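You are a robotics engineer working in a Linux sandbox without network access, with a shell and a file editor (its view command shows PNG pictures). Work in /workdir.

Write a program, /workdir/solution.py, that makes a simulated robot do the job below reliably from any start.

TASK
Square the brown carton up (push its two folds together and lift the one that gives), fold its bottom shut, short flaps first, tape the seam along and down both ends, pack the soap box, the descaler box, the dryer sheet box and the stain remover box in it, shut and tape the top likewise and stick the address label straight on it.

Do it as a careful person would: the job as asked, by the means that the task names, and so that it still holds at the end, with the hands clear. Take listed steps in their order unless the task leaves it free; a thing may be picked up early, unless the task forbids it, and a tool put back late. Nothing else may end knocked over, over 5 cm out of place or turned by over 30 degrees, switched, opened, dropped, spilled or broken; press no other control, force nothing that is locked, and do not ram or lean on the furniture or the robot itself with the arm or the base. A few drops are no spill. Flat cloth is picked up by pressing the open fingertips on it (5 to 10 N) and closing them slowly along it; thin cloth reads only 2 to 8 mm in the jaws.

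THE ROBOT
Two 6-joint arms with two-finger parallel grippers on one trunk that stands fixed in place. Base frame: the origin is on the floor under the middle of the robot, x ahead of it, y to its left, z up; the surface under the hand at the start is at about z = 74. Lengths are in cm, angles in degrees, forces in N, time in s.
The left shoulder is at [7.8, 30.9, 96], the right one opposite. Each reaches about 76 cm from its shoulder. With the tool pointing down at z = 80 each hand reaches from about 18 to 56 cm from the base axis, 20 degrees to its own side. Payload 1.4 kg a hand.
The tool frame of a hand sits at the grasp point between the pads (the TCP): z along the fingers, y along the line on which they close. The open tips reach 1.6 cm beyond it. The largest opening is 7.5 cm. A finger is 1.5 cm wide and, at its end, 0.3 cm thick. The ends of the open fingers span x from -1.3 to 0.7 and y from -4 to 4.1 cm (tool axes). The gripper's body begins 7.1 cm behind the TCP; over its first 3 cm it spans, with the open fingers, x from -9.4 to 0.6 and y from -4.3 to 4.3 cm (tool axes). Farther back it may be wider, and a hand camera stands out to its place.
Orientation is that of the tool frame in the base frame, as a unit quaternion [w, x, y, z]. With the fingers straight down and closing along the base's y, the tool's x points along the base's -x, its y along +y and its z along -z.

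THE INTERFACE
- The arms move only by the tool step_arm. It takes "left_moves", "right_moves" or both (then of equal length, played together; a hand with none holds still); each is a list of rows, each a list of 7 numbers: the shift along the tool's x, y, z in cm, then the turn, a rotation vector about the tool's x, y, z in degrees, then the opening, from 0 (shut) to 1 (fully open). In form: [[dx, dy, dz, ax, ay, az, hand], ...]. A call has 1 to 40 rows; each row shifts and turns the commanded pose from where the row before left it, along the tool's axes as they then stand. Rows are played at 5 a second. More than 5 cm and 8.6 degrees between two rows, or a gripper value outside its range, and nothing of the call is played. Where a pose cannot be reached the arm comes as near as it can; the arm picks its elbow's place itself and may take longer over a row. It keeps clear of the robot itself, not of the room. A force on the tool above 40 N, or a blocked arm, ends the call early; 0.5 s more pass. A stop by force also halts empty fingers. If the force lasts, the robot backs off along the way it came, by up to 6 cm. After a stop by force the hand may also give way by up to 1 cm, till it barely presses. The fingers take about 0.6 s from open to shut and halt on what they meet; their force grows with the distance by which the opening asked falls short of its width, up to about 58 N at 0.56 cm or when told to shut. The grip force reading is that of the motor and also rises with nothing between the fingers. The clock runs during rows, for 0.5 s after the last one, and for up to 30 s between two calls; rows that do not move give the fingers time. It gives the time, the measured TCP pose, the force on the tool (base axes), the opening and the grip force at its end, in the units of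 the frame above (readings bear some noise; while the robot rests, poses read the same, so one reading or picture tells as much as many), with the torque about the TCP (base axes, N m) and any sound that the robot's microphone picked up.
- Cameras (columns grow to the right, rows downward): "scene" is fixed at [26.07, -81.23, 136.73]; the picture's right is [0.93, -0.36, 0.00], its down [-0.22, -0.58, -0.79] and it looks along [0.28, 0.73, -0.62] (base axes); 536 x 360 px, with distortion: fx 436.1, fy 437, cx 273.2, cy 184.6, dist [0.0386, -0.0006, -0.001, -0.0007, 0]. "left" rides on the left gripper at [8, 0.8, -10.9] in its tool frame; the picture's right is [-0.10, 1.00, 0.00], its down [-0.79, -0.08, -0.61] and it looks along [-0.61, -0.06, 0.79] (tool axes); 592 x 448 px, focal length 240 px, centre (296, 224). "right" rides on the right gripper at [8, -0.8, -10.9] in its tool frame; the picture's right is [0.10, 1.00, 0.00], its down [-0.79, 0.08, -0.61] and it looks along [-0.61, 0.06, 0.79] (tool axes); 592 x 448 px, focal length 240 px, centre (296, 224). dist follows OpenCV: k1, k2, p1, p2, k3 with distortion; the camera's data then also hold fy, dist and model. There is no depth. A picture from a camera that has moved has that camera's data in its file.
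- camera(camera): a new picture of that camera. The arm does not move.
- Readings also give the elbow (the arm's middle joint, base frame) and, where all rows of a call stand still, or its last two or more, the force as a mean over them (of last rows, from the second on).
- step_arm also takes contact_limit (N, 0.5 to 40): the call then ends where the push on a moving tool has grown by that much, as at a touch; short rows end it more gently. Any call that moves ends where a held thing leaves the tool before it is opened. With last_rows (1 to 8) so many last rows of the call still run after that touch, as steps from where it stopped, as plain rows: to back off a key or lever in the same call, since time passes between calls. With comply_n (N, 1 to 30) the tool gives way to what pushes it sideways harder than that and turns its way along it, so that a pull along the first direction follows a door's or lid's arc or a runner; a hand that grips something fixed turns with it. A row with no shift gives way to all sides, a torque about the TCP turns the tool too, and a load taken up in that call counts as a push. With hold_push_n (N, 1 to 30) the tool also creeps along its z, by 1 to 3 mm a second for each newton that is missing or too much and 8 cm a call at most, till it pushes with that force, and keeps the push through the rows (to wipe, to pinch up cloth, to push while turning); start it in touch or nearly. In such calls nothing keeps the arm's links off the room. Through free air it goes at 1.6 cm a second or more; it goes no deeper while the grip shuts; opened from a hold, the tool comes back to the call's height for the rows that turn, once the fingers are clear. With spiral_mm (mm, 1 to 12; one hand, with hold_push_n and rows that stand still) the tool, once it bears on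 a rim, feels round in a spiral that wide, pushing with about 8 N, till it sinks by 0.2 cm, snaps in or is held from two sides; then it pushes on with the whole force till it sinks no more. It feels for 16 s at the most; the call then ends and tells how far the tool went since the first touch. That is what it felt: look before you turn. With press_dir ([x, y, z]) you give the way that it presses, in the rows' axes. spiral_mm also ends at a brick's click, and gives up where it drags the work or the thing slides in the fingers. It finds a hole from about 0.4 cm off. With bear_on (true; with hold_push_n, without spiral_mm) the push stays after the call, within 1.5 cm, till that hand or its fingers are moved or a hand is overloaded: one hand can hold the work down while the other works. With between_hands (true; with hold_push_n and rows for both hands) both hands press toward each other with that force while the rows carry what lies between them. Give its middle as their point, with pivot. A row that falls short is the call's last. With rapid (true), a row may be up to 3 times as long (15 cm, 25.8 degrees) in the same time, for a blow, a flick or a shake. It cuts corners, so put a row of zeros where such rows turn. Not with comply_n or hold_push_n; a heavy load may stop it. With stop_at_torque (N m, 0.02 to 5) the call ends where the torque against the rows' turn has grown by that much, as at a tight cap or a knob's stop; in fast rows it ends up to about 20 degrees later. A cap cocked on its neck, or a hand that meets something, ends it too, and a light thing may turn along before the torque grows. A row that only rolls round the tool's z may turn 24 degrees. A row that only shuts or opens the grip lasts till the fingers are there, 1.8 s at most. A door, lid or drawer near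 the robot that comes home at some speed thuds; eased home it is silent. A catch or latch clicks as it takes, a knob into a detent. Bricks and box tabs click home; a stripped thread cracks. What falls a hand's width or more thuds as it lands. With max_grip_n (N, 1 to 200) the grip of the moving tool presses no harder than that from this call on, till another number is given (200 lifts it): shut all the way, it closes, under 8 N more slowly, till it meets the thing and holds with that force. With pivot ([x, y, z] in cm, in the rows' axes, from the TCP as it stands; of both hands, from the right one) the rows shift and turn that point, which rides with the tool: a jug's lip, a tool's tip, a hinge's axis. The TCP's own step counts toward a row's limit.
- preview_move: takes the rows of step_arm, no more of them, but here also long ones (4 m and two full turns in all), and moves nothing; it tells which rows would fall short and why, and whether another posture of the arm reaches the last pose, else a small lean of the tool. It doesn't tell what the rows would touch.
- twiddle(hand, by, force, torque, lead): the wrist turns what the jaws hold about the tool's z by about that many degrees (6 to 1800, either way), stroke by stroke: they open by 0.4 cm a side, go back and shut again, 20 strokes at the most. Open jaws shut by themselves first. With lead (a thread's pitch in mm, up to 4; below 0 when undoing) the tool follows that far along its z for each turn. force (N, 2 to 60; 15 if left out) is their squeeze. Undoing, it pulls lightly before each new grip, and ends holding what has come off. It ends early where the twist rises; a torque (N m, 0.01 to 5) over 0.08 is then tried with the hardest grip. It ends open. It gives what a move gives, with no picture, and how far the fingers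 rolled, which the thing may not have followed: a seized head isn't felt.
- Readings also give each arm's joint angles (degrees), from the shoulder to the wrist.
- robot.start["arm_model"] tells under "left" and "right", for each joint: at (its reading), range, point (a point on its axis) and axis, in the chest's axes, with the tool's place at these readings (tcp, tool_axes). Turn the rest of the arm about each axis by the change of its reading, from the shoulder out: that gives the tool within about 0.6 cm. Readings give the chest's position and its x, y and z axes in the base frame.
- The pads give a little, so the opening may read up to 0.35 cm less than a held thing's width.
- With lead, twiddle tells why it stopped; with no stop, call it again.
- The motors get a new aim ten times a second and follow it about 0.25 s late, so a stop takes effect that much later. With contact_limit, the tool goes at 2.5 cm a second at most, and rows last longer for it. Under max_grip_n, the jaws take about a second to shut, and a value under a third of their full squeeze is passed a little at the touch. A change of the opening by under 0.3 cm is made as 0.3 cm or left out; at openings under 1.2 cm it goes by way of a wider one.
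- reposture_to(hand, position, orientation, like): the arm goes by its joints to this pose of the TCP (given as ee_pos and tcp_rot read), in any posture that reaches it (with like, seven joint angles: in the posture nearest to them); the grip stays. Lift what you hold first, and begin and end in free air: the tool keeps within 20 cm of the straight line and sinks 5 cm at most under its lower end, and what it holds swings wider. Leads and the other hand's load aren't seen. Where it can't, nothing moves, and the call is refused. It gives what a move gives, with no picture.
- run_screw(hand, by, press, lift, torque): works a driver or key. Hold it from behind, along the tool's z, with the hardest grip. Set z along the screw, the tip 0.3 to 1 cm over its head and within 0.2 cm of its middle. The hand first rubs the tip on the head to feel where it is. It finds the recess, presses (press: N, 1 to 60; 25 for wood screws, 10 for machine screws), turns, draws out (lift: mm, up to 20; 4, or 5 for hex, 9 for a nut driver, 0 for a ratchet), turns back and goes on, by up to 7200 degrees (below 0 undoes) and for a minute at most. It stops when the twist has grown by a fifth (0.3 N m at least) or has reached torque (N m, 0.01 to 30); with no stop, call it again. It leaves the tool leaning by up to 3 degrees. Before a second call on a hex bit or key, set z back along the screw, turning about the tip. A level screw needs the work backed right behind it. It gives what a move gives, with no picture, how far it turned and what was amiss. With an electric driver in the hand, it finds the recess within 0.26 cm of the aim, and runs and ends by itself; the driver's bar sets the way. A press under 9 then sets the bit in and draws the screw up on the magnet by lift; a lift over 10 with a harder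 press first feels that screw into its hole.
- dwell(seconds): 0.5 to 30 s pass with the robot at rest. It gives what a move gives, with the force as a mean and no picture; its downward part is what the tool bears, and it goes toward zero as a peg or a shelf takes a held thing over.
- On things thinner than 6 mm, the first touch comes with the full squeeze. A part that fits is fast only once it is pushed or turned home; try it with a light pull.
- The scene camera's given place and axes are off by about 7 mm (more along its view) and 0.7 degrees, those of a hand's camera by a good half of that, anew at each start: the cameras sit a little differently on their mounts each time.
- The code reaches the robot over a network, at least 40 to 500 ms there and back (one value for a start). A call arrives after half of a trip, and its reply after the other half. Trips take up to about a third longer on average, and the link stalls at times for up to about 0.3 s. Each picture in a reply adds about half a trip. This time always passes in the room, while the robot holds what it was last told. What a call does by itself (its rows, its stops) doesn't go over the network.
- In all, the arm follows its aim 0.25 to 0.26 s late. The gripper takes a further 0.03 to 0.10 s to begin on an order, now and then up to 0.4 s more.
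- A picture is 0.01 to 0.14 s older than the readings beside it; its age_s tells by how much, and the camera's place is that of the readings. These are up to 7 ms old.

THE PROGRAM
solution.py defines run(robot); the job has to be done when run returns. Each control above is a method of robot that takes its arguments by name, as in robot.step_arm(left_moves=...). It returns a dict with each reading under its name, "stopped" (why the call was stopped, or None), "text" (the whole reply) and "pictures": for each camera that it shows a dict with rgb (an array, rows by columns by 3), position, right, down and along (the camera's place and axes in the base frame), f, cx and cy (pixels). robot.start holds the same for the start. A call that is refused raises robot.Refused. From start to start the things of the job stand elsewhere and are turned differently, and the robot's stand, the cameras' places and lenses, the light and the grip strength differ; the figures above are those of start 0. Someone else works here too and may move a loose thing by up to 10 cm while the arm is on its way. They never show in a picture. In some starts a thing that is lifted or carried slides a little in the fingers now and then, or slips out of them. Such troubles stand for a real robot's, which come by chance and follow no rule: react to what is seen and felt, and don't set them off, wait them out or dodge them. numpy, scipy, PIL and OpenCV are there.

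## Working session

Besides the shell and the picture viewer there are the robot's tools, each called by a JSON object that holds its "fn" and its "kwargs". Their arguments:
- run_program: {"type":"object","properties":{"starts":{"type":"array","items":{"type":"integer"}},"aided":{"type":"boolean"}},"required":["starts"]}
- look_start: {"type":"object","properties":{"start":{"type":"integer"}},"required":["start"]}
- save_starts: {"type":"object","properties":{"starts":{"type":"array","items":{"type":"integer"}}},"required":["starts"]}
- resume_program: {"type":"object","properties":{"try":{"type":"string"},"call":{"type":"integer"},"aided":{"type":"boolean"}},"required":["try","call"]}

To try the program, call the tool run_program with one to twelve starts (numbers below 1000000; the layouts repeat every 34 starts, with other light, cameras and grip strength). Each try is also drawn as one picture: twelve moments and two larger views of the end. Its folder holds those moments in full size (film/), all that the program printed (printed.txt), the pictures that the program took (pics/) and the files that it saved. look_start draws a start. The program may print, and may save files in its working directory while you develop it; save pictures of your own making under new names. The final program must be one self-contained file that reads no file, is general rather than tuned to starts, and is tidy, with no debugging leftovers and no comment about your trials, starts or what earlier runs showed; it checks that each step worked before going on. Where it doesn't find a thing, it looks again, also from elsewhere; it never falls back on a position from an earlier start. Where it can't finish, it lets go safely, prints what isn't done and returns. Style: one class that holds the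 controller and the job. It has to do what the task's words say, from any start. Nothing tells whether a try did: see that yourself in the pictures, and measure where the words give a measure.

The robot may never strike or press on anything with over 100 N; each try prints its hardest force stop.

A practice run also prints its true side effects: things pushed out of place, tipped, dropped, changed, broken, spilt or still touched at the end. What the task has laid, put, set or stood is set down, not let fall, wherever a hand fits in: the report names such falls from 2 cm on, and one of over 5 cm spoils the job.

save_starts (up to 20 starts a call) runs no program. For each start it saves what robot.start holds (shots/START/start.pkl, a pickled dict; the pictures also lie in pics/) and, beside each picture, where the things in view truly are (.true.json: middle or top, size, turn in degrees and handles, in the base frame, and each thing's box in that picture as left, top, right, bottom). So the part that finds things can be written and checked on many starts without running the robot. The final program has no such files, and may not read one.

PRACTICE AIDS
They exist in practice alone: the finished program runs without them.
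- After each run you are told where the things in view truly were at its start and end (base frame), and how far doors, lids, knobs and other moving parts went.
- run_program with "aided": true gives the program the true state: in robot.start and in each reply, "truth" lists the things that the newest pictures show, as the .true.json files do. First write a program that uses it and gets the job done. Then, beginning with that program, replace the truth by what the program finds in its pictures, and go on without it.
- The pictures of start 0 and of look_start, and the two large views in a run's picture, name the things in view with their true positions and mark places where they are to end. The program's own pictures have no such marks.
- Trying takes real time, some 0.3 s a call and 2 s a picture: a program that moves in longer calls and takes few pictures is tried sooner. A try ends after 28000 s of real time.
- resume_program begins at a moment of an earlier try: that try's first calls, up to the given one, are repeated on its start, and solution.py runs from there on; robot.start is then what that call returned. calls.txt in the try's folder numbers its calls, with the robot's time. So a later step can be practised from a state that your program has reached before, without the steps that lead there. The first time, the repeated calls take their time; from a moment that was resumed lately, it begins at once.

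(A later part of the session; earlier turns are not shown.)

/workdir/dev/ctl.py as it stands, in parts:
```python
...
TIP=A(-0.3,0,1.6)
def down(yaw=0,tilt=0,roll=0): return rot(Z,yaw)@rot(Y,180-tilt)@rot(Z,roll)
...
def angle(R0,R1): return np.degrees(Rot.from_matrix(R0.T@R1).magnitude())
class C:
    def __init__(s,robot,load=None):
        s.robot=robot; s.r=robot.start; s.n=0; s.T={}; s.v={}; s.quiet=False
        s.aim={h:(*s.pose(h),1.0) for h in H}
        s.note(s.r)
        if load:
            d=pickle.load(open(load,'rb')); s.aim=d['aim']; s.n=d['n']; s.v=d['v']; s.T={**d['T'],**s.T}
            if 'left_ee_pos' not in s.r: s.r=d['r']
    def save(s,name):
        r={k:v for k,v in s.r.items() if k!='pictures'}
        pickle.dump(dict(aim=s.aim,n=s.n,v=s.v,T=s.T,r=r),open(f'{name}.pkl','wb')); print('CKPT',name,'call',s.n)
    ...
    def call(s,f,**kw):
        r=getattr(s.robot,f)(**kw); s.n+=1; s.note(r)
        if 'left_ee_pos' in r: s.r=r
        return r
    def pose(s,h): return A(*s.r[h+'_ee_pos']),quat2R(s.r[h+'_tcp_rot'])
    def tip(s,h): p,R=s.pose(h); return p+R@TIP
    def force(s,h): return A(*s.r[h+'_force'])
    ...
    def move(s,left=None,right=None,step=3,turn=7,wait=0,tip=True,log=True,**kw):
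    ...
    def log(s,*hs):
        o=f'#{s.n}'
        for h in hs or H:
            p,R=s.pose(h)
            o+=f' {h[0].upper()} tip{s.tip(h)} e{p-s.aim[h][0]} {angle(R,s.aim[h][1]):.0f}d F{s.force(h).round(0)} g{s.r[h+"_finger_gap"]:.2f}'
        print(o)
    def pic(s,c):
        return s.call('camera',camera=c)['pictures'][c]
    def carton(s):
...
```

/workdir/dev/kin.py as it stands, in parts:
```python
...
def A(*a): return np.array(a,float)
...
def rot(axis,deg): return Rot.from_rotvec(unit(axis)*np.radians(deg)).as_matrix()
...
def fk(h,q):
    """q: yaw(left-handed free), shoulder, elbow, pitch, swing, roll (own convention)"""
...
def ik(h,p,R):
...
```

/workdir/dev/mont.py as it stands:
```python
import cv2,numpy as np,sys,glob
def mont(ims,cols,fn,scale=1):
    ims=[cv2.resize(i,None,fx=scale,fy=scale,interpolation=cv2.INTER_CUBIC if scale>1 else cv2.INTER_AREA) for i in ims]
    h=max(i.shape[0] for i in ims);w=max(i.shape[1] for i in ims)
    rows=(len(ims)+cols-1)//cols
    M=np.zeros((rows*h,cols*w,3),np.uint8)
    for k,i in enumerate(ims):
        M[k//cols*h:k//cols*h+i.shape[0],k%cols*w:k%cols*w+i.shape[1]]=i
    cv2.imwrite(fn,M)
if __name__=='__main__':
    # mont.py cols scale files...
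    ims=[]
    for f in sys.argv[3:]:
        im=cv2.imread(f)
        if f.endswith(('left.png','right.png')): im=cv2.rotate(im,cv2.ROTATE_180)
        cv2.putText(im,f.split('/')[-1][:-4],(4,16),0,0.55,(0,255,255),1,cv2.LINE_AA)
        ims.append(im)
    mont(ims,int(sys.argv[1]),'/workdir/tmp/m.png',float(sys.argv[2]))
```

{"fn": "run_program", "kwargs": {"starts": [3], "aided": true}}

```text
start 3: the program ran to its end; ended at 25 s after 27 calls; force stops 0; side effects: parcel right is still touched; parcel left is still touched; picture: runs/006_start3/film.png
truly, at the start (base frame, cm): brown carton middle [42.4, -1.5, 74.2], turned -90.0 degrees; soap box middle [29.6, 16.2, 75.6], turned 169.0 degrees; brown carton inside top [37.9, -1.5, 81.8], turned -90.0 degrees; descaler box middle [44.7, 35.2, 76.1], turned 68.0 degrees; dryer sheet box middle [46.5, 22.9, 75.8], turned 116.0 degrees; stain remover box middle [57.9, 13.4, 75.8], turned -13.0 degrees; address label middle [56.9, 25.5, 81.5], turned -90.0 degrees; brown carton back bottom flap middle [33.5, -16.5, 75.1], turned to 0.0 degrees (shut 90.0, open 0.0); brown carton front bottom flap middle [33.5, -1.5, 74.2], turned to 0.0 degrees (shut 90.0, open 0.0); brown carton left bottom flap middle [33.9, 1.5, 74.8], turned to 0.0 degrees (shut 90.0, open 0.0); brown carton right bottom flap middle [33.9, -19.5, 74.4], turned to -0.0 degrees (shut 90.0, open 0.0); brown carton back wall middle [42.4, -16.5, 75.1], turned to 178.0 degrees (shut 90.0, open 0.0); brown carton left wall middle [42.4, 1.5, 74.8], turned to 2.0 degrees (shut 90.0, open 0.0); brown carton right wall middle [42.4, -19.5, 74.4], turned to 2.0 degrees (shut 90.0, open 0.0); brown carton back top flap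 middle [51.3, -16.5, 75.1], turned to 0.0 degrees (shut 90.0, open 0.0); brown carton front top flap middle [51.3, -1.5, 74.2], turned to 0.0 degrees (shut 90.0, open 0.0)
truly, at the end (base frame, cm): brown carton middle [42.5, -0.4, 77.9], turned -89.0 degrees; soap box middle [29.6, 16.2, 75.6], turned 169.0 degrees; brown carton inside top [38.0, 2.3, 85.1], turned -89.0 degrees; dryer sheet box middle [46.5, 22.9, 75.8], turned 116.0 degrees; stain remover box middle [57.9, 13.4, 75.8], turned -13.0 degrees; address label middle [56.9, 25.5, 81.5], turned -90.0 degrees; brown carton left wall middle [42.5, 2.7, 77.5], turned to 2.0 degrees (shut 90.0, open 0.0); brown carton right wall middle [42.7, -17.1, 84.6], turned to 2.0 degrees (shut 90.0, open 0.0); brown carton back wall middle [42.7, -14.0, 84.1], turned to 178.0 degrees (shut 90.0, open 0.0); brown carton left bottom flap middle [34.0, 2.6, 77.4], turned to 0.0 degrees (shut 90.0, open 0.0); brown carton left top flap middle [51.0, 2.8, 77.5], turned to 0.0 degrees (shut 90.0, open 0.0); brown carton right bottom flap middle [34.2, -17.2, 84.5], turned to -0.0 degrees (shut 90.0, open 0.0); brown carton right top flap middle [51.2, -17.0, 84.6], turned to -0.0 degrees (shut 90.0, open 0.0); brown carton front bottom flap middle [33.6, -0.5, 77.9], turned to -0.0 degrees (shut 90.0, open 0.0); brown carton front top flap middle [51.4, -0.2, 77.9], turned to -0.0 degrees (shut 90.0, open 0.0); brown carton back bottom flap middle [33.8, -14.2, 84.1], turned to 0.0 degrees (shut 90.0, open 0.0)
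truly, parts that move: brown carton back bottom flap turns from 90 (shut) to 0 (open) degrees: 0 at the start, 0 to 0 on the way, 0 at the end; brown carton front bottom flap turns from 90 (shut) to 0 (open) degrees: 0 at the start, 0 to 0 on the way, -0 at the end; brown carton left bottom flap turns from 90 (shut) to 0 (open) degrees: 0 at the start, 0 to 0 on the way, 0 at the end; brown carton right bottom flap turns from 90 (shut) to 0 (open) degrees: -0 at the start, -0 to -0 on the way, -0 at the end; brown carton back wall turns from 90 (shut) to 0 (open) degrees: 178 at the start, 178 to 178 on the way, 178 at the end; brown carton left wall turns from 90 (shut) to 0 (open) degrees: 2 at the start, 2 to 2 on the way, 2 at the end; brown carton right wall turns from 90 (shut) to 0 (open) degrees: 2 at the start, 2 to 2 on the way, 2 at the end; brown carton back top flap turns from 90 (shut) to 0 (open) degrees: 0 at the start, 0 to 0 on the way, 0 at the end
] e[0.  0.8 0.5] 1d F[-1.  2.  4.] g0.00 R tip[ 42.4 -27.8  74.1] e[-0.  -0.3  0.1] 0d F[ 1. -0.  0.] g0.00
   carton  c[42.4, -1.5, 74.2] y-90 t0 bBf:0 bw:178 in[37.9, -1.5, 81.8] y-90 lBf:0 ltf:0 lw:2 rBf:-0 rtf:-0 rw:2
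#6 L tip[42.5  9.4 74.6] e[0.1 0.4 0.6] 1d F[-1.  0.  1.] g0.00 R tip[ 42.5 -27.5  74. ] e[ 0.1 -0.5  0. ] 1d F[ 0. -2.  2.] g0.00
   carton  c[42.4, -1.5, 74.2] y-90 t0 bw:178 fBf:0 in[37.9, -1.5, 81.8] y-90 lBf:0 ltf:0 lw:2 rBf:-0 rtf:-0 rw:2
#7 L tip[42.5  9.1 74.5] e[0.1 1.1 0.5] 2d F[-1.  3.  3.] g0.00 R tip[ 42.6 -26.6  74. ] e[ 0.2 -0.5  0. ] 1d F[ 2. -2.  1.] g0.00
   carton  c[42.4, -1.1, 74.2] y-90 t0 bBf:0 bw:178 fBf:0 in[37.9, -1.1, 81.8] y-90 lBf:0 ltf:0 lw:2 rBf:-0 rtf:-0 rw:2
#8 L tip[42.5  9.  74.4] e[0.1 1.9 0.5] 3d F[-1.  5.  5.] g0.00 R tip[ 42.6 -26.5  74. ] e[ 0.2 -1.5  0. ] 2d F[ 1. -4.  2.] g0.00
   carton  c[42.4, -1.1, 74.2] y-90 t0 bBf:0 bw:178 fBf:0 in[37.9, -1.1, 81.8] y-90 lBf:0 ltf:0 lw:2 rBf:-0 rtf:-0 rw:2
CKPT b call 10
#11 R tip[ 42.5 -26.5  74.5] e[ 0.1 -1.5 -0.6] 2d F[ 0. -4. -2.] g0.00
   carton  c[42.4, -1.1, 74.3] y-90 t1 bBf:0 bw:178 fBf:0 in[37.9, -1.0, 82.0] y-90 lBf:0 ltf:0 lw:2 rBf:-0 rtf:-0 rw:2
#12 R tip[ 42.5 -26.5  75.6] e[ 0.1 -1.6 -0.7] 3d F[-1. -4. -0.] g0.00
   carton  c[42.4, -1.1, 74.6] y-90 t2 bBf:0 bw:178 fBf:0 in[37.9, -0.8, 82.3] y-90 lBf:0 ltf:0 lw:2 rBf:-0 rtf:-0 rw:2
#13 R tip[ 42.5 -26.3  77.7] e[ 0.1 -2.  -0.7] 3d F[ 0. -5. -0.] g0.00
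   carton  c[42.4, -1.1, 75.2] y-90 t6 bBf:0 bw:178 fBf:0 in[37.9, -0.3, 82.9] y-90 lBf:0 ltf:0 lw:2 rBf:-0 rtf:-0 rw:2
#17 R tip[ 42.5 -25.9  79.7] e[ 0.1 -2.6 -0.8] 5d F[-0. -6.  0.] g0.00
   carton  c[42.4, -1.0, 75.8] y-90 t9 bBf:0 btf:0 bw:178 fBf:0 ftf:0 lBf:0 ltf:0 lw:2 rBf:-0 rw:2
#18 R tip[ 42.6 -25.4  82.3] e[ 0.2 -4.  -0.8] 8d F[  0. -10.   1.] g0.00
   carton  c[42.4, -0.9, 76.6] y-90 t13 bBf:0 btf:0 bw:178 fBf:-0 ftf:0 lBf:0 ltf:0 lw:2 rBf:-0 rw:2
#19 R tip[ 42.7 -24.6  84.5] e[ 0.3 -5.8 -0.7] 11d F[  1. -13.   3.] g0.00
   carton  c[42.4, -0.8, 77.2] y-90 t17 bBf:0 btf:0 bw:178 fBf:-0 ftf:0 lBf:0 ltf:0 lw:2 rBf:-0 rw:2
#23 R tip[ 42.8 -24.   85.8] e[ 0.4 -8.2 -0.6] 17d F[  0. -17.   4.] g0.00
   carton  c[42.5, -0.6, 77.6] y-90 t19 bBf:0 btf:0 bw:178 fBf:-0 ftf:-0 in[38.0, 1.9, 84.8] y-90 lBf:0 ltf:0 lw:2 rBf:-0 rw:2
#24 R tip[ 43.  -23.4  86.8] e[  0.5 -10.8  -0.1] 22d F[  0. -22.   7.] g0.00
   carton  c[42.5, -0.4, 77.9] y-89 t21 bBf:0 btf:0 bw:178 fBf:-0 ftf:-0 in[38.0, 2.3, 85.1] y-89 lBf:0 ltf:0 lw:2 rBf:-0 rw:2
CKPT c call 27
```

```bash
cd /workdir; python3 - <<'E'
import re
s=open('dev/ctl.py').read()
s=s.replace("""        if 'left_ee_pos' in r: s.r=r
        return r""","""        if 'left_ee_pos' in r:
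            s.r=r
            with open('log.pkl','ab') as o: pickle.dump((s.n,dict(s.aim),{k:v for k,v in r.items() if k!='pictures'}),o)
        return r""")
s=s.replace("class C:","""KP=A(80,80,80,10,10,10)
def jac(h,q,off=TIP):
    p,R,_=fk(h,q); p=p+R@off; J=np.zeros((6,6))
    for i in range(6):
        d=np.zeros(6); d[i]=1e-3
        p1,R1,_=fk(h,q+d); J[:3,i]=(p1+R1@off-p)/np.radians(1e-3)/100
        J[3:,i]=Rot.from_matrix(R1@R.T).as_rotvec()/np.radians(1e-3)
    return J
def lean(h,p,R,F,off=TIP):
    '''tip aim at which the hand, standing at p,R, pushes with F'''
    q=ik(h,p-R@off,R)[0]
    p1,R1,_=fk(h,q+np.degrees(jac(h,q,off)[:3].T@np.array(F,float)/KP))
    return p1+R1@off,R1
def readlog(f):
    L=[]
    with open(f,'rb') as o:
        while True:
            try: L.append(pickle.load(o))
            except EOFError: return L
class C:""")
open('dev/ctl.py','w').write(s)
E
cat > solution.py <<'E'
import sys; sys.path.insert(0,'/workdir/dev')
from ctl import *
def run(robot):
    c=C(robot,'/workdir/runs/006_start3/a.pkl')
    t=c.T['brown carton']; F=rot(Z,t['yaw']+90); o=A(*t['centre'][:2],74)
    P=lambda x,y,z:o+F@A(x,y,z)
    RL=F@rot(X,-10)@down(0,10); RR=F@rot(X,0)@down()
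    c.move(left=(P(0,11.5,0.3),RL),right=(P(0,-26.5,0.3),RR),wait=2)
    for f in (3,6,10,15,20,25,30,35):
        c.move(left=lean('left',P(0,11.2,0.4),RL,F@A(0,-f,-1)),right=lean('right',P(0,-26.1,0.2),RR,F@A(0,f,0)),wait=2,step=1.5); c.carton()
        if c.T['brown carton left wall']['now']>10: break
    c.pic('left'); c.pic('right'); c.save('b')
E
```

```text
(no output)
```

{"fn": "resume_program", "kwargs": {"try": "006_start3", "call": 3, "aided": true}}

```text
start 3: the program ran to its end; ended at 21 s after 11 calls; force stops 0; side effects: parcel left is still touched; parcel back is still touched; picture: runs/007_start3/film.png
truly, at the start (base frame, cm): brown carton middle [42.4, -1.5, 74.2], turned -90.0 degrees; soap box middle [29.6, 16.2, 75.6], turned 169.0 degrees; brown carton inside top [37.9, -1.5, 81.8], turned -90.0 degrees; descaler box middle [44.7, 35.2, 76.1], turned 68.0 degrees; dryer sheet box middle [46.5, 22.9, 75.8], turned 116.0 degrees; stain remover box middle [57.9, 13.4, 75.8], turned -13.0 degrees; address label middle [56.9, 25.5, 81.5], turned -90.0 degrees; brown carton back bottom flap middle [33.5, -16.5, 75.1], turned to 0.0 degrees (shut 90.0, open 0.0); brown carton front bottom flap middle [33.5, -1.5, 74.2], turned to 0.0 degrees (shut 90.0, open 0.0); brown carton left bottom flap middle [33.9, 1.5, 74.8], turned to 0.0 degrees (shut 90.0, open 0.0); brown carton right bottom flap middle [33.9, -19.5, 74.4], turned to -0.0 degrees (shut 90.0, open 0.0); brown carton back wall middle [42.4, -16.5, 75.1], turned to 178.0 degrees (shut 90.0, open 0.0); brown carton left wall middle [42.4, 1.5, 74.8], turned to 2.0 degrees (shut 90.0, open 0.0); brown carton right wall middle [42.4, -19.5, 74.4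], turned to 2.0 degrees (shut 90.0, open 0.0); brown carton back top flap middle [51.3, -16.5, 75.1], turned to 0.0 degrees (shut 90.0, open 0.0); brown carton front top flap middle [51.3, -1.5, 74.2], turned to 0.0 degrees (shut 90.0, open 0.0)
truly, at the end (base frame, cm): brown carton middle [42.2, -0.8, 74.2], turned -90.0 degrees; soap box middle [29.6, 16.2, 75.6], turned 169.0 degrees; brown carton inside top [37.8, -0.8, 81.9], turned -90.0 degrees; dryer sheet box middle [46.5, 22.9, 75.8], turned 116.0 degrees; stain remover box middle [57.9, 13.4, 75.8], turned -13.0 degrees; address label middle [56.9, 25.5, 81.5], turned -90.0 degrees; brown carton right wall middle [42.3, -18.8, 74.4], turned to 2.0 degrees (shut 90.0, open 0.0); brown carton left wall middle [42.2, 2.2, 74.8], turned to 2.0 degrees (shut 90.0, open 0.0); brown carton left bottom flap middle [33.7, 2.2, 74.8], turned to -0.0 degrees (shut 90.0, open 0.0); brown carton back wall middle [42.3, -15.8, 75.1], turned to 178.0 degrees (shut 90.0, open 0.0); brown carton right bottom flap middle [33.8, -18.9, 74.4], turned to 0.0 degrees (shut 90.0, open 0.0); brown carton right top flap middle [50.8, -18.8, 74.4], turned to -0.0 degrees (shut 90.0, open 0.0); brown carton left top flap middle [50.7, 2.2, 74.8], turned to 0.0 degrees (shut 90.0, open 0.0); brown carton front bottom flap middle [33.4, -0.9, 74.2], turned to 0.3 degrees (shut 90.0, open 0.0); brown carton back bottom flap middle [33.4, -15.8, 75.1], turned to 0.0 degrees (shut 90.0, open 0.0); brown carton back top flap middle [51.2, -15.8, 75.1], turned to 0.0 degrees (shut 90.0, open 0.0)
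truly, parts that move: brown carton back bottom flap turns from 90 (shut) to 0 (open) degrees: 0 at the start, 0 to 0 on the way, 0 at the end; brown carton front bottom flap turns from 90 (shut) to 0 (open) degrees: 0 at the start, 0 to 0.3 on the way, 0.3 at the end; brown carton left bottom flap turns from 90 (shut) to 0 (open) degrees: 0 at the start, 0 to 0 on the way, -0 at the end; brown carton right bottom flap turns from 90 (shut) to 0 (open) degrees: -0 at the start, -0 to -0 on the way, 0 at the end; brown carton back wall turns from 90 (shut) to 0 (open) degrees: 178 at the start, 178 to 178 on the way, 178 at the end; brown carton left wall turns from 90 (shut) to 0 (open) degrees: 2 at the start, 2 to 2 on the way, 2 at the end; brown carton right wall turns from 90 (shut) to 0 (open) degrees: 2 at the start, 2 to 2 on the way, 2 at the end; brown carton back top flap turns from 90 (shut) to 0 (open) degrees: 0 at the start, 0 to 0 on the way, 0 at the end
9 -0.1] 1d F[ 0. -1. -0.] g0.00
   carton  c[42.4, -1.4, 74.2] y-90 t0 bBf:0 bw:178 fBf:0 in[38.0, -1.4, 81.9] y-90 lBf:0 ltf:0 lw:2 rBf:-0 rtf:-0 rw:2
#6 L tip[42.4  8.7 74.8] e[-0.3  2.3 -0.5] 5d F[1. 3. 1.] g0.00 R tip[ 42.4 -26.9  74.2] e[-0.1 -2.2 -0.2] 4d F[ 4. -4.  0.] g0.00
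   carton  c[42.4, -1.3, 74.2] y-90 t0 bBf:0 bw:178 fBf:0 in[38.0, -1.3, 81.9] y-90 lBf:0 ltf:0 lw:2 rBf:-0 rtf:-0 rw:2
#7 L tip[42.4  8.5 74.8] e[-0.6  4.4 -1.4] 10d F[1. 9. 1.] g0.00 R tip[ 42.3 -26.7  74.1] e[-0.1 -4.  -0.5] 8d F[ 0. -9. -0.] g0.00
   carton  c[42.4, -1.3, 74.2] y-90 t0 bBf:0 bw:178 fBf:0 in[38.0, -1.3, 81.8] y-90 lBf:0 ltf:0 lw:2 rBf:-0 rtf:-0 rw:2
#8 L tip[42.4  8.4 74.8] e[-0.8  6.9 -2.7] 15d F[-1. 13.  1.] g0.00 R tip[ 42.3 -26.6  74.1] e[-0.  -6.3 -0.9] 13d F[ -0. -12.  -0.] g0.00
   carton  c[42.4, -1.3, 74.2] y-90 t0 bBf:0 bw:178 fBf:0 in[38.0, -1.3, 81.9] y-90 lBf:0 ltf:0 lw:2 rBf:-0 rtf:-0 rw:2
#9 L tip[42.4  8.2 74.9] e[-0.6  9.3 -4.1] 21d F[ 0. 16.  0.] g0.00 R tip[ 42.3 -26.4  74.2] e[ 0.2 -8.5 -1.4] 18d F[ -0. -17.   0.] g0.00
   carton  c[42.4, -1.4, 74.2] y-90 t0 bBf:0 bw:178 fBf:0 in[38.0, -1.3, 81.9] y-90 lBf:0 ltf:0 lw:2 rBf:-0 rtf:-0 rw:2
#10 L tip[42.4  8.  74.9] e[-0.4 11.6 -5.7] 27d F[-1. 23.  1.] g0.00 R tip[ 42.3 -26.2  74.2] e[  0.5 -10.6  -2.1] 23d F[ -1. -23.  -1.] g0.00
   carton  c[42.4, -1.4, 74.2] y-90 t0 bBf:0 bw:178 fBf:0 in[38.0, -1.3, 81.9] y-90 lBf:0 ltf:0 lw:2 rBf:-0 rtf:-0 rw:2
   {'stops so far': 1, 'stopped in row 5 (left hand)': 'the arm was blocked (hand on something outside); the commanded pose is now the measured one'}
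  STOP stopped in row 5 (left hand): the arm was blocked (hand on something outside); the commanded pose is now the measured one
#11 L tip[41.9  9.1 74.6] e[0. 0. 0.] 0d F[-0.  1.  0.] g0.00 R tip[ 42.3 -27.5  74.2] e[0. 0. 0.] 0d F[ 0. -0.  0.] g0.00
   carton  c[42.4, -1.4, 74.2] y-90 t0 bBf:0 bw:178 fBf:-0 in[38.0, -1.4, 81.9] y-90 lBf:0 ltf:0 lw:2 rBf:-0 rtf:-0 rw:2
   {'stops so far': 2, 'stopped in row 15 (right hand)': 'the arm was blocked (hand on something outside); the commanded pose is now the measured one'}
  STOP stopped in row 15 (right hand): the arm was blocked (hand on something outside); the commanded pose is now the measured one
#12 L tip[40.7 10.1 74.5] e[0. 0. 0.] 0d F[-1.  1. -0.] g0.00 R tip[ 42.2 -27.2  74.8] e[0. 0. 0.] 0d F[ 0. -0.  1.] g0.00
   carton  c[42.1, -0.9, 74.2] y-90 t0 bBf:0 bw:178 fBf:0 in[37.7, -1.0, 81.8] y-90 lBf:-0 ltf:0 lw:2 rBf:0 rtf:-0 rw:2
CKPT b call 14
```

```bash
cd /workdir; cat > solution.py <<'E'
import sys; sys.path.insert(0,'/workdir/dev')
from ctl import *
def run(robot):
    c=C(robot,'/workdir/runs/006_start3/a.pkl')
    t=c.T['brown carton']; F=rot(Z,t['yaw']+90); o=A(*t['centre'][:2],74)
    P=lambda x,y,z:o+F@A(x,y,z)
    RL=F@rot(X,-35)@down(0,10); RR=F@rot(X,-8)@down()
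    c.move(left=(P(0,11.5,0.3),RL),right=(P(0,-26.5,0.4),RR),wait=2)
    for f in (3,6,10,14,18,22,25):
        c.move(left=lean('left',P(0,11.2,0.4),RL,F@A(0,-f,-4-f*.1)),right=lean('right',P(0,-26.1,0.3),RR,F@A(0,f,0.5)),wait=2,step=1.5); c.carton()
        print([c.T['brown carton %s wall'%w]['now'] for w in ('left','back','right')])
        if c.T['brown carton left wall']['now']>10: break
    c.pic('left'); c.pic('right'); c.save('b')
E
```

```text
(no output)
```

{"fn": "resume_program", "kwargs": {"try": "006_start3", "call": 3, "aided": true}}

```text
start 3: the program ran to its end; ended at 17 s after 10 calls; force stops 0; side effects: parcel is still touched; parcel back is still touched; picture: runs/008_start3/film.png
truly, at the start (base frame, cm): brown carton middle [42.4, -1.5, 74.2], turned -90.0 degrees; soap box middle [29.6, 16.2, 75.6], turned 169.0 degrees; brown carton inside top [37.9, -1.5, 81.8], turned -90.0 degrees; descaler box middle [44.7, 35.2, 76.1], turned 68.0 degrees; dryer sheet box middle [46.5, 22.9, 75.8], turned 116.0 degrees; stain remover box middle [57.9, 13.4, 75.8], turned -13.0 degrees; address label middle [56.9, 25.5, 81.5], turned -90.0 degrees; brown carton back bottom flap middle [33.5, -16.5, 75.1], turned to 0.0 degrees (shut 90.0, open 0.0); brown carton front bottom flap middle [33.5, -1.5, 74.2], turned to 0.0 degrees (shut 90.0, open 0.0); brown carton left bottom flap middle [33.9, 1.5, 74.8], turned to 0.0 degrees (shut 90.0, open 0.0); brown carton right bottom flap middle [33.9, -19.5, 74.4], turned to -0.0 degrees (shut 90.0, open 0.0); brown carton back wall middle [42.4, -16.5, 75.1], turned to 178.0 degrees (shut 90.0, open 0.0); brown carton left wall middle [42.4, 1.5, 74.8], turned to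 2.0 degrees (shut 90.0, open 0.0); brown carton right wall middle [42.4, -19.5, 74.4], turned to 2.0 degrees (shut 90.0, open 0.0); brown carton back top flap middle [51.3, -16.5, 75.1], turned to 0.0 degrees (shut 90.0, open 0.0); brown carton front top flap middle [51.3, -1.5, 74.2], turned to 0.0 degrees (shut 90.0, open 0.0)
truly, at the end (base frame, cm): brown carton middle [42.4, -0.5, 74.2], turned -90.0 degrees; soap box middle [29.6, 16.2, 75.6], turned 169.0 degrees; brown carton inside top [38.0, -0.5, 81.9], turned -90.0 degrees; dryer sheet box middle [46.5, 22.9, 75.8], turned 116.0 degrees; stain remover box middle [57.9, 13.4, 75.8], turned -13.0 degrees; brown carton right wall middle [42.5, -18.5, 74.4], turned to 2.0 degrees (shut 90.0, open 0.0); brown carton left wall middle [42.4, 2.5, 74.9], turned to 2.0 degrees (shut 90.0, open 0.0); brown carton back wall middle [42.4, -15.5, 75.1], turned to 178.0 degrees (shut 90.0, open 0.0); brown carton right bottom flap middle [34.0, -18.5, 74.4], turned to -0.0 degrees (shut 90.0, open 0.0); brown carton right top flap middle [50.9, -18.5, 74.4], turned to 0.0 degrees (shut 90.0, open 0.0); brown carton left bottom flap middle [33.9, 2.5, 74.9], turned to 0.0 degrees (shut 90.0, open 0.0); brown carton left top flap middle [50.9, 2.5, 74.9], turned to 0.0 degrees (shut 90.0, open 0.0); brown carton back bottom flap middle [33.6, -15.5, 75.1], turned to 0.0 degrees (shut 90.0, open 0.0); brown carton back top flap middle [51.3, -15.5, 75.1], turned to 0.0 degrees (shut 90.0, open 0.0); brown carton front bottom flap middle [33.5, -0.5, 74.2], turned to -0.0 degrees (shut 90.0, open 0.0); brown carton front top flap middle [51.3, -0.5, 74.2], turned to 0.1 degrees (shut 90.0, open 0.0)
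truly, parts that move: brown carton back bottom flap turns from 90 (shut) to 0 (open) degrees: 0 at the start, 0 to 0 on the way, 0 at the end; brown carton front bottom flap turns from 90 (shut) to 0 (open) degrees: 0 at the start, 0 to 0 on the way, -0 at the end; brown carton left bottom flap turns from 90 (shut) to 0 (open) degrees: 0 at the start, 0 to 0 on the way, 0 at the end; brown carton right bottom flap turns from 90 (shut) to 0 (open) degrees: -0 at the start, -0 to -0 on the way, -0 at the end; brown carton back wall turns from 90 (shut) to 0 (open) degrees: 178 at the start, 178 to 178 on the way, 178 at the end; brown carton left wall turns from 90 (shut) to 0 (open) degrees: 2 at the start, 2 to 2 on the way, 2 at the end; brown carton right wall turns from 90 (shut) to 0 (open) degrees: 2 at the start, 2 to 2 on the way, 2 at the end; brown carton back top flap turns from 90 (shut) to 0 (open) degrees: 0 at the start, 0 to 0 on the way, 0 at the end
#4 L tip[42.5 10.3 74.8] e[0.1 0.3 0.6] 1d F[0. 0. 2.] g0.00 R tip[ 42.4 -28.1  74.4] e[-0.  -0.1 -0. ] 0d F[0. 0. 1.] g0.00
#5 L tip[42.4 10.2 74.8] e[1.  0.7 1.3] 2d F[-1.  6.  7.] g0.00 R tip[ 42.5 -26.6  74.4] e[-0.  -0.6  0.1] 1d F[-0.  0.  0.] g0.00
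   carton  c[42.4, -0.9, 74.2] y-90 t0 bBf:0 btf:0 bw:178 in[38.0, -0.9, 81.9] y-90 lBf:0 ltf:0 lw:2 rBf:-0 rtf:-0 rw:2
[2.0, 178.0, 2.0]
#6 L tip[42.3  9.8 74.8] e[1.  1.4 0.8] 3d F[1. 6. 7.] g0.00 R tip[ 42.6 -26.1  74.4] e[-0.1 -1.6  0.1] 3d F[-1. -3.  1.] g0.00
   carton  c[42.4, -0.5, 74.2] y-90 t0 bBf:0 btf:0 bw:178 in[37.9, -0.6, 81.9] y-90 lBf:0 ltf:0 lw:2 rBf:-0 rtf:-0 rw:2
[2.0, 178.0, 2.0]
#7 L tip[42.3  9.7 74.8] e[1.1 2.7 0.1] 6d F[ 1. 11.  8.] g0.00 R tip[ 42.6 -26.   74.4] e[-0.2 -3.4 -0. ] 7d F[-0. -7.  0.] g0.00
   carton  c[42.4, -0.5, 74.2] y-90 t0 bBf:0 btf:0 bw:178 in[37.9, -0.5, 81.9] y-90 lBf:0 ltf:0 lw:2 rBf:-0 rtf:-0 rw:2
[2.0, 178.0, 2.0]
#8 L tip[42.2  9.6 74.9] e[ 1.4  4.  -0.6] 9d F[-2. 14.  8.] g0.00 R tip[ 42.6 -25.8  74.4] e[-0.3 -5.2 -0.2] 11d F[  0. -11.   0.] g0.00
   carton  c[42.4, -0.5, 74.2] y-90 t0 bBf:0 btf:0 bw:178 in[37.9, -0.5, 81.9] y-90 lBf:0 ltf:0 lw:2 rBf:-0 rtf:-0 rw:2
[2.0, 178.0, 2.0]
#9 L tip[42.2  9.5 74.9] e[ 1.7  5.2 -1.4] 12d F[-0. 18.  9.] g0.00 R tip[ 42.6 -25.7  74.4] e[-0.2 -7.1 -0.5] 15d F[  0. -15.  -0.] g0.00
   carton  c[42.4, -0.5, 74.2] y-90 t0 bBf:0 btf:0 bw:178 in[37.9, -0.5, 81.9] y-90 lBf:0 ltf:0 lw:2 rBf:-0 rtf:-0 rw:2
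[2.0, 178.0, 2.0]
#10 L tip[42.2  9.4 74.9] e[ 2.   6.4 -2.2] 16d F[ 1. 22.  8.] g0.00 R tip[ 42.6 -25.6  74.4] e[-0.1 -8.9 -0.9] 19d F[ -0. -19.  -1.] g0.00
   carton  c[42.4, -0.5, 74.2] y-90 t0 bBf:0 btf:0 bw:178 in[38.0, -0.5, 81.9] y-90 lBf:0 ltf:0 lw:2 rBf:-0 rtf:-0 rw:2
[2.0, 178.0, 2.0]
#11 L tip[42.2  9.3 75. ] e[ 2.4  7.2 -2.8] 18d F[-2. 24.  9.] g0.00 R tip[ 42.6 -25.4  74.4] e[  0.  -10.2  -1.3] 22d F[  0. -22.   0.] g0.00
   carton  c[42.4, -0.5, 74.2] y-90 t0 bBf:0 btf:0 bw:178 in[38.0, -0.5, 81.9] y-90 lBf:0 ltf:0 lw:2 rBf:-0 rtf:0 rw:2
[2.0, 178.0, 2.0]
CKPT b call 13
```

```bash
cd /workdir; cat > solution.py <<'E'
import sys; sys.path.insert(0,'/workdir/dev')
from ctl import *
def run(robot):
    c=C(robot,'/workdir/runs/006_start3/a.pkl')
    t=c.T['brown carton']; F=rot(Z,t['yaw']+90); o=A(*t['centre'][:2],74)
    P=lambda x,y,z:o+F@A(x,y,z)
    def ang(): return c.T['brown carton left wall']['now']
    for tl,tr,zr in [(35,-8,0.3),(35,20,0.6),(35,20,0.85),(35,20,1.05),(35,0,0.3)]:
        t=c.T['brown carton']; o=A(*t['centre'][:2],74)
        RL=F@rot(X,-tl)@down(0,10); RR=F@rot(X,tr)@down()
        c.move(left=(P(0,11.8,0.6),RL),right=(P(0,-26.8,zr),RR),wait=2,log=False)
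        f=16
        c.move(left=lean('left',P(0,11.2,0.5),RL,F@A(0,-f+3,-4)),right=lean('right',P(0,-26.1,zr),RR,F@A(0,f+3,0)),wait=2,step=1.5)
        a=[ang()]
        for dz in (1,2.5):
            c.move(right=lean('right',P(0,-26.1,zr+dz),RR,F@A(0,f+3,0)),wait=2,step=.5,log=False); a.append(ang())
        c.log('right'); c.carton(); print(tl,tr,zr,a)
        if ang()>6: c.save('b'); break
        c.move(right=lean('right',P(0,-26.1,zr),RR,F@A(0,f+3,0)),step=.7,log=False)
        c.move(left=(P(0,11.8,0.6),RL),right=(P(0,-26.8,zr),RR),log=False)
    else:
        c.move(left=(P(0,11.8,15),RL),right=(P(0,-26.8,10),RR))
        c.move(right=(P(-7,-24,3),F@down(0,40),1)); c.pic('right')
        c.move(right=(P(-7,-18,3),F@down(0,40),1)); c.pic('right')
E
```

```text
(no output)
```

{"fn": "resume_program", "kwargs": {"try": "006_start3", "call": 3, "aided": true}}

```text
start 3: the program ran to its end; ended at 60 s after 35 calls; force stops 0; side effects: none; picture: runs/009_start3/film.png
truly, at the start (base frame, cm): brown carton middle [42.4, -1.5, 74.2], turned -90.0 degrees; soap box middle [29.6, 16.2, 75.6], turned 169.0 degrees; brown carton inside top [37.9, -1.5, 81.8], turned -90.0 degrees; descaler box middle [44.7, 35.2, 76.1], turned 68.0 degrees; dryer sheet box middle [46.5, 22.9, 75.8], turned 116.0 degrees; stain remover box middle [57.9, 13.4, 75.8], turned -13.0 degrees; address label middle [56.9, 25.5, 81.5], turned -90.0 degrees; brown carton back bottom flap middle [33.5, -16.5, 75.1], turned to 0.0 degrees (shut 90.0, open 0.0); brown carton front bottom flap middle [33.5, -1.5, 74.2], turned to 0.0 degrees (shut 90.0, open 0.0); brown carton left bottom flap middle [33.9, 1.5, 74.8], turned to 0.0 degrees (shut 90.0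, open 0.0); brown carton right bottom flap middle [33.9, -19.5, 74.4], turned to -0.0 degrees (shut 90.0, open 0.0); brown carton back wall middle [42.4, -16.5, 75.1], turned to 178.0 degrees (shut 90.0, open 0.0); brown carton left wall middle [42.4, 1.5, 74.8], turned to 2.0 degrees (shut 90.0, open 0.0); brown carton right wall middle [42.4, -19.5, 74.4], turned to 2.0 degrees (shut 90.0, open 0.0); brown carton back top flap middle [51.3, -16.5, 75.1], turned to 0.0 degrees (shut 90.0, open 0.0); brown carton front top flap middle [51.3, -1.5, 74.2], turned to 0.0 degrees (shut 90.0, open 0.0)
truly, at the end (base frame, cm): brown carton middle [42.4, 5.9, 74.2], turned -92.0 degrees; soap box middle [29.1, 19.0, 75.6], turned -173.0 degrees; brown carton inside top [37.9, 6.1, 81.8], turned -92.0 degrees; descaler box middle [44.7, 35.2, 76.1], turned 68.0 degrees; dryer sheet box middle [46.5, 22.9, 75.8], turned 116.0 degrees; stain remover box middle [58.6, 15.6, 75.8], turned -38.0 degrees; address label middle [56.9, 25.5, 81.5], turned -90.0 degrees; brown carton right bottom flap middle [33.1, -11.7, 74.4], turned to 0.0 degrees (shut 90.0, open 0.0); brown carton right wall middle [41.6, -12.1, 74.4], turned to 2.0 degrees (shut 90.0, open 0.0); brown carton back bottom flap middle [32.9, -8.7, 75.1], turned to 0.0 degrees (shut 90.0, open 0.0); brown carton back wall middle [41.7, -9.1, 75.1], turned to 178.0 degrees (shut 90.0, open 0.0); brown carton left wall middle [42.5, 8.9, 74.8], turned to 2.0 degrees (shut 90.0, open 0.0); brown carton left bottom flap middle [34.0, 9.2, 74.8], turned to 0.1 degrees (shut 90.0, open 0.0); brown carton left top flap middle [51.0, 8.6, 74.8], turned to 0.0 degrees (shut 90.0, open 0.0); brown carton right top flap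 middle [50.1, -12.4, 74.4], turned to -0.0 degrees (shut 90.0, open 0.0); brown carton front bottom flap middle [33.5, 6.3, 74.2], turned to 0.1 degrees (shut 90.0, open 0.0)
truly, parts that move: brown carton back bottom flap turns from 90 (shut) to 0 (open) degrees: 0 at the start, 0 to 0 on the way, 0 at the end; brown carton front bottom flap turns from 90 (shut) to 0 (open) degrees: 0 at the start, 0 to 0.1 on the way, 0.1 at the end; brown carton left bottom flap turns from 90 (shut) to 0 (open) degrees: 0 at the start, 0 to 0.1 on the way, 0.1 at the end; brown carton right bottom flap turns from 90 (shut) to 0 (open) degrees: -0 at the start, -0 to -0 on the way, 0 at the end; brown carton back wall turns from 90 (shut) to 0 (open) degrees: 178 at the start, 177.8 to 178 on the way, 178 at the end; brown carton left wall turns from 90 (shut) to 0 (open) degrees: 2 at the start, 2 to 2.2 on the way, 2 at the end; brown carton right wall turns from 90 (shut) to 0 (open) degrees: 2 at the start, 2 to 2.2 on the way, 2 at the end; brown carton back top flap turns from 90 (shut) to 0 (open) degrees: 0 at the start, 0 to 0 on the way, 0 at the end
#5 L tip[42.   9.3 75.1] e[ 0.8  3.6 -0.8] 8d F[-2. 14.  6.] g0.00 R tip[ 42.5 -26.   74.4] e[-0.3 -7.9 -0.5] 16d F[  0. -15.   1.] g0.00
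#7 R tip[ 42.5 -25.8  76.5] e[-0.3 -7.7 -0.9] 16d F[ -0. -15.   1.] g0.00
   carton  c[42.3, -0.8, 74.8] y-90 t3 bBf:0 btf:0 bw:178 in[37.9, -0.4, 82.4] y-90 lBf:0 ltf:0 lw:2 rBf:-0 rtf:-0 rw:2
35 -8 0.3 [2.0, 2.0, 2.0]
#11 L tip[41.1  6.4 76.1] e[0.1 0.2 0.1] 0d F[-0.  0.  1.] g0.00 R tip[ 40.7 -18.5  77.4] e[-0.2 -0.1 -0.1] 0d F[ 0.  1. -0.] g0.00
#13 R tip[ 40.8 -18.4  79.5] e[-0.1 -0.  -0.5] 1d F[ 1.  0. -1.] g0.00
   carton  c[42.2, -2.2, 74.2] y-89 t0 bBf:0 btf:0 bw:178 in[37.7, -2.2, 81.8] y-89 lBf:0 ltf:0 lw:2 rBf:-0 rtf:-0 rw:2
35 20 0.6 [2.0, 2.0, 2.0]
#17 L tip[41.3  5.3 76.2] e[ 0.2 -0.   0.1] 0d F[ 1. -0.  1.] g0.00 R tip[ 41.  -19.3  77.8] e[ 0.2 -0.1  0.1] 1d F[ 0. -1. -0.] g0.00
#19 R tip[ 40.7 -19.3  79.9] e[-0.1 -0.1 -0.4] 1d F[ 0. -0. -0.] g0.00
   carton  c[42.2, -3.6, 74.2] y-89 t0 bBf:0 btf:0 bw:178 in[37.7, -3.7, 81.8] y-89 lBf:0 ltf:0 lw:2 rBf:0 rtf:0 rw:2
35 20 0.85 [2.0, 2.0, 2.0]
#23 L tip[41.5  5.3 76.2] e[0.2 0.3 0.1] 1d F[-0.  0. -0.] g0.00 R tip[ 41.  -19.4  77.9] e[-0.  -0.1 -0. ] 0d F[ 1. -0.  1.] g0.00
#25 R tip[ 40.9 -19.4  80.1] e[-0.1 -0.1 -0.4] 1d F[-0.  1. -0.] g0.00
   carton  c[42.4, -3.3, 74.2] y-89 t0 bBf:0 btf:0 bw:178 in[37.9, -3.4, 81.8] y-89 lBf:0 ltf:0 lw:2 rBf:0 rtf:0 rw:2
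35 20 1.05 [2.0, 2.0, 2.0]
#29 L tip[41.8  5.7 76.3] e[0.3 0.1 0.3] 1d F[-0. -0. -0.] g0.00 R tip[ 42.6 -17.8  75.6] e[-0.  -0.2 -0. ] 0d F[ 2.  0. -2.] g0.00
#31 R tip[ 42.4 -17.8  77.7] e[-0.2 -0.1 -0.4] 1d F[ 0. -0. -0.] g0.00
   carton  c[42.4, 5.7, 74.2] y-92 t0 bw:178 fBf:0 ftf:-0 in[37.9, 5.9, 81.8] y-92 lBf:0 ltf:0 lw:2 rBf:0 rtf:-0 rw:2
35 0 0.3 [2.0, 2.0, 2.0]
#34 L tip[42.8 10.6 88.8] e[-0.1  0.1 -0.2] 1d F[ 0.  0. -2.] g0.00 R tip[ 42.6 -28.1  83.6] e[-0.2  0.  -0.4] 1d F[-2.  0. -0.] g0.00
#35 R tip[ 36.1 -25.4  77.2] e[ 0.2 -0.1  0.2] 0d F[ 1. -1.  1.] g7.50
#37 R tip[ 35.8 -19.3  76.9] e[-0.2  0.  -0.1] 0d F[-1. -1. -0.] g7.50
```

```bash
cd /workdir; python3 dev/mont.py 2 1.4 $(ls runs/009_start3/pics/*.png | tail -n 2)
```

```text
(no output)
```

View /workdir/tmp/m.png

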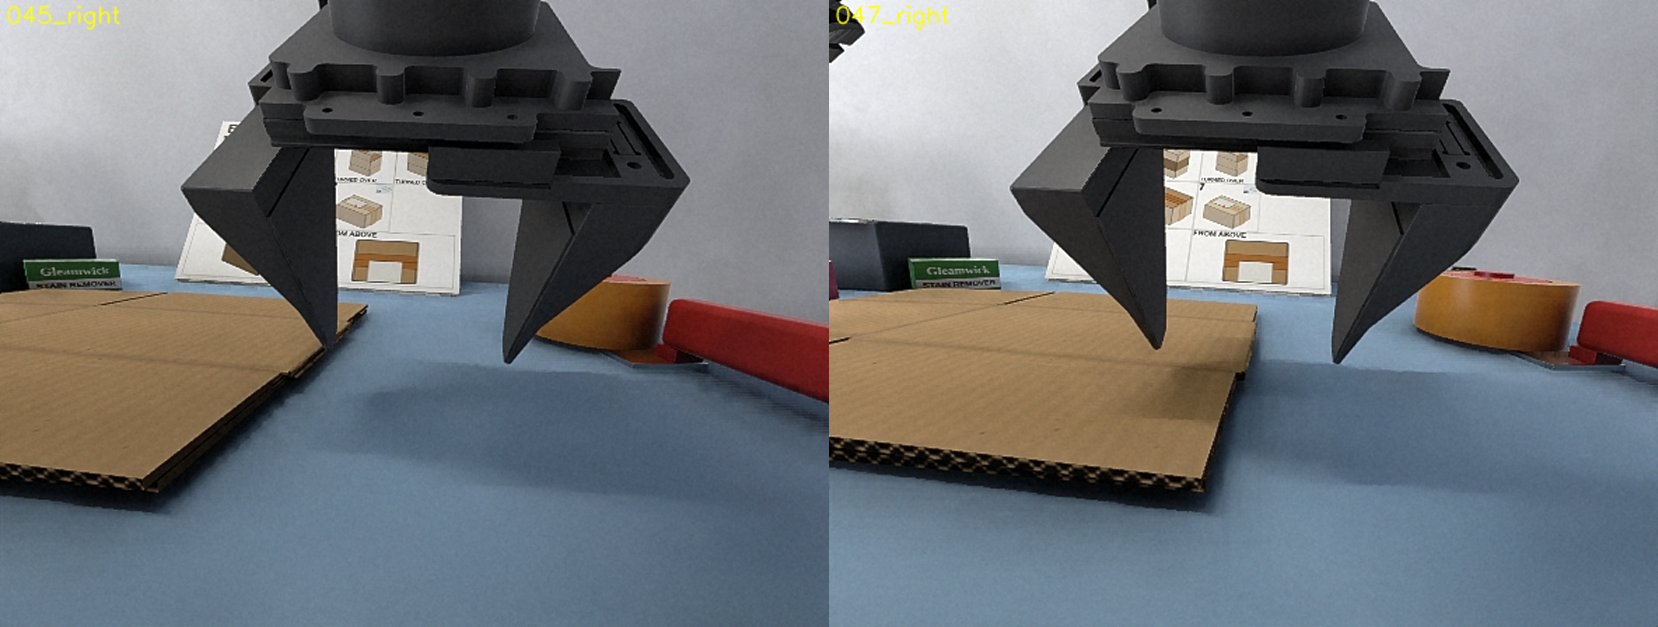

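```bash
cd /workdir; cat > solution.py <<'E'
import sys; sys.path.insert(0,'/workdir/dev')
from ctl import *
def run(robot):
    c=C(robot,'/workdir/runs/006_start3/a.pkl')
    t=c.T['brown carton']; F=rot(Z,t['yaw']+90); o=A(*t['centre'][:2],74)
    P=lambda x,y,z:o+F@A(x,y,z)
    def ang(): return c.T['brown carton left wall']['now']
    for tl,tr,zr in [(35,25,0.45),(35,25,0.6),(35,25,0.75),(35,25,0.9),(20,25,0.65),(45,25,0.65)]:
        t=c.T['brown carton']; o=A(*t['centre'][:2],74)
        RL=F@rot(X,-tl)@down(0,10); RR=F@rot(X,tr)@down()
        c.move(left=[(P(0,12.8,3),RL),(P(0,12.8,0.4),RL)],right=[(P(0,-27.8,3),RR),(P(0,-27.8,zr),RR)],wait=2,log=False,step=1.5)
        c.move(left=(P(0,10.2,0.4),RL),right=(P(0,-25.1,zr),RR),wait=2,step=.5)
        pl,pr=c.tip('left'),c.tip('right'); a=[]
        for f,dz in ((8,0),(16,0),(24,0),(24,1),(24,2.5)):
            c.move(left=lean('left',pl,RL,F@A(0,-f+3,-2)),right=lean('right',pr+Z*dz,RR,F@A(0,f,0)),wait=2,step=1 if dz else 1.5,log=False); a.append(ang())
            if abs(c.force('right')[1])<f/3: break
        c.log(); c.carton(); print(tl,tr,zr,a)
        if ang()>6: c.save('b'); break
        c.move(right=lean('right',pr,RR,F@A(0,f,0)),step=.7,log=False)
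        c.move(left=(pl+Y,RL),right=(pr-Y,RR),log=False)
E
```

```text
(no output)
```

{"fn": "resume_program", "kwargs": {"try": "006_start3", "call": 3, "aided": true}}

```text
start 3: the program ran to its end; ended at 46 s after 25 calls; force stops 0; side effects: parcel is still touched; parcel right is still touched; picture: runs/010_start3/film.png
truly, at the start (base frame, cm): brown carton middle [42.4, -1.5, 74.2], turned -90.0 degrees; soap box middle [29.6, 16.2, 75.6], turned 169.0 degrees; brown carton inside top [37.9, -1.5, 81.8], turned -90.0 degrees; descaler box middle [44.7, 35.2, 76.1], turned 68.0 degrees; dryer sheet box middle [46.5, 22.9, 75.8], turned 116.0 degrees; stain remover box middle [57.9, 13.4, 75.8], turned -13.0 degrees; address label middle [56.9, 25.5, 81.5], turned -90.0 degrees; brown carton back bottom flap middle [33.5, -16.5, 75.1], turned to 0.0 degrees (shut 90.0, open 0.0); brown carton front bottom flap middle [33.5, -1.5, 74.2], turned to 0.0 degrees (shut 90.0, open 0.0); brown carton left bottom flap middle [33.9, 1.5, 74.8], turned to 0.0 degrees (shut 90.0, open 0.0); brown carton right bottom flap middle [33.9, -19.5, 74.4], turned to -0.0 degrees (shut 90.0, open 0.0); brown carton back wall middle [42.4, -16.5, 75.1], turned to 178.0 degrees (shut 90.0, open 0.0); brown carton left wall middle [42.4, 1.5, 74.8], turned to 2.0 degrees (shut 90.0, open 0.0); brown carton right wall middle [42.4, -19.5, 74.4], turned to 2.0 degrees (shut 90.0, open 0.0); brown carton back top flap middle [51.3, -16.5, 75.1], turned to 0.0 degrees (shut 90.0, open 0.0); brown carton front top flap middle [51.3, -1.5, 74.2], turned to 0.0 degrees (shut 90.0, open 0.0)
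truly, at the end (base frame, cm): brown carton middle [42.3, -1.0, 74.2], turned -91.0 degrees; soap box middle [29.6, 16.2, 75.6], turned 169.0 degrees; brown carton inside top [37.9, -0.9, 81.9], turned -91.0 degrees; descaler box middle [44.7, 35.2, 76.1], turned 68.0 degrees; dryer sheet box middle [46.5, 22.9, 75.8], turned 116.0 degrees; stain remover box middle [57.9, 13.4, 75.8], turned -13.0 degrees; address label middle [56.9, 25.5, 81.5], turned -90.0 degrees; brown carton left wall middle [42.4, 2.2, 76.2], turned to 12.2 degrees (shut 90.0, open 0.0); brown carton right wall middle [42.0, -18.9, 75.8], turned to 12.2 degrees (shut 90.0, open 0.0); brown carton back wall middle [42.1, -15.6, 77.7], turned to 167.8 degrees (shut 90.0, open 0.0); brown carton left bottom flap middle [33.9, 2.4, 76.2], turned to 0.0 degrees (shut 90.0, open 0.0); brown carton right bottom flap middle [33.5, -18.7, 75.8], turned to -0.0 degrees (shut 90.0, open 0.0); brown carton left top flap middle [50.9, 2.1, 76.2], turned to 0.0 degrees (shut 90.0, open 0.0); brown carton front bottom flap middle [33.5, -0.8, 74.2], turned to 0.1 degrees (shut 90.0, open 0.0); brown carton back bottom flap middle [33.2, -15.5, 77.7], turned to 0.0 degrees (shut 90.0, open 0.0); brown carton back top flap middle [51.0, -15.8, 77.7], turned to 0.0 degrees (shut 90.0, open 0.0)
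truly, parts that move: brown carton back bottom flap turns from 90 (shut) to 0 (open) degrees: 0 at the start, 0 to 0 on the way, 0 at the end; brown carton front bottom flap turns from 90 (shut) to 0 (open) degrees: 0 at the start, 0 to 0.1 on the way, 0.1 at the end; brown carton left bottom flap turns from 90 (shut) to 0 (open) degrees: 0 at the start, 0 to 0 on the way, 0 at the end; brown carton right bottom flap turns from 90 (shut) to 0 (open) degrees: -0 at the start, -0 to -0 on the way, -0 at the end; brown carton back wall turns from 90 (shut) to 0 (open) degrees: 178 at the start, 167.8 to 178 on the way, 167.8 at the end; brown carton left wall turns from 90 (shut) to 0 (open) degrees: 2 at the start, 2 to 12.2 on the way, 12.2 at the end; brown carton right wall turns from 90 (shut) to 0 (open) degrees: 2 at the start, 2 to 12.2 on the way, 12.2 at the end; brown carton back top flap turns from 90 (shut) to 0 (open) degrees: 0 at the start, 0 to 0 on the way, 0 at the end
#5 L tip[42.5  9.1 74.9] e[0.1 0.4 0.5] 0d F[-2.  1.  1.] g0.00 R tip[ 42.1 -26.9  74.2] e[-0.3 -0.3 -0.3] 1d F[ 0.  0. -0.] g0.00
#10 L tip[42.2  8.8 75.1] e[ 1.3  6.9 -4. ] 17d F[-2. 20.  2.] g0.00 R tip[ 41.5 -25.8  76.7] e[ 1.4 -8.5 -3.9] 21d F[ -0. -21.   1.] g0.00
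   carton  c[42.3, -1.1, 74.9] y-91 t4 bBf:0 bw:178 fBf:0 in[37.9, -0.5, 82.5] y-91 lBf:0 ltf:0 lw:2 rBf:-0 rtf:-0 rw:2
35 25 0.45 [2.0, 2.0, 2.0, 2.0, 2.0]
#14 L tip[42.5  9.5 74.9] e[0.1 0.4 0.5] 0d F[-0.  2.  2.] g0.00 R tip[ 42.4 -26.5  74.3] e[ 0.  -0.3 -0.3] 0d F[ 1. -1. -1.] g0.00
#19 L tip[42.3  9.  75.1] e[ 1.4  6.7 -3.9] 17d F[-0. 19.  3.] g0.00 R tip[ 42.  -25.6  76.8] e[ 1.6 -8.7 -4. ] 22d F[ -0. -22.   1.] g0.00
   carton  c[42.3, -0.8, 74.9] y-91 t4 btf:0 bw:178 fBf:0 in[37.9, -0.3, 82.5] y-91 lBf:0 ltf:0 lw:2 rBf:-0 rtf:-0 rw:2
35 25 0.6 [2.0, 2.0, 2.0, 2.0, 2.0]
#23 L tip[42.5  9.4 74.8] e[0.1 0.5 0.4] 0d F[-1.  2.  3.] g0.00 R tip[ 42.2 -26.7  74.5] e[-0.1 -0.3 -0.2] 0d F[ 1. -1. -0.] g0.00
#28 L tip[42.2  8.9 75.1] e[ 1.3  6.7 -3.9] 17d F[-0. 19.  1.] g0.00 R tip[ 41.8 -25.5  77.3] e[ 1.5 -8.5 -3.7] 21d F[ -0. -21.   2.] g0.00
   carton  c[42.3, -1.0, 74.2] y-91 t0 bBf:0 bw:168 fBf:0 in[37.9, -0.9, 81.9] y-91 lBf:0 ltf:0 lw:12 rBf:-0 rtf:-0 rw:12
35 25 0.75 [2.0, 2.0, 2.1, 4.9, 12.2]
CKPT b call 28
```

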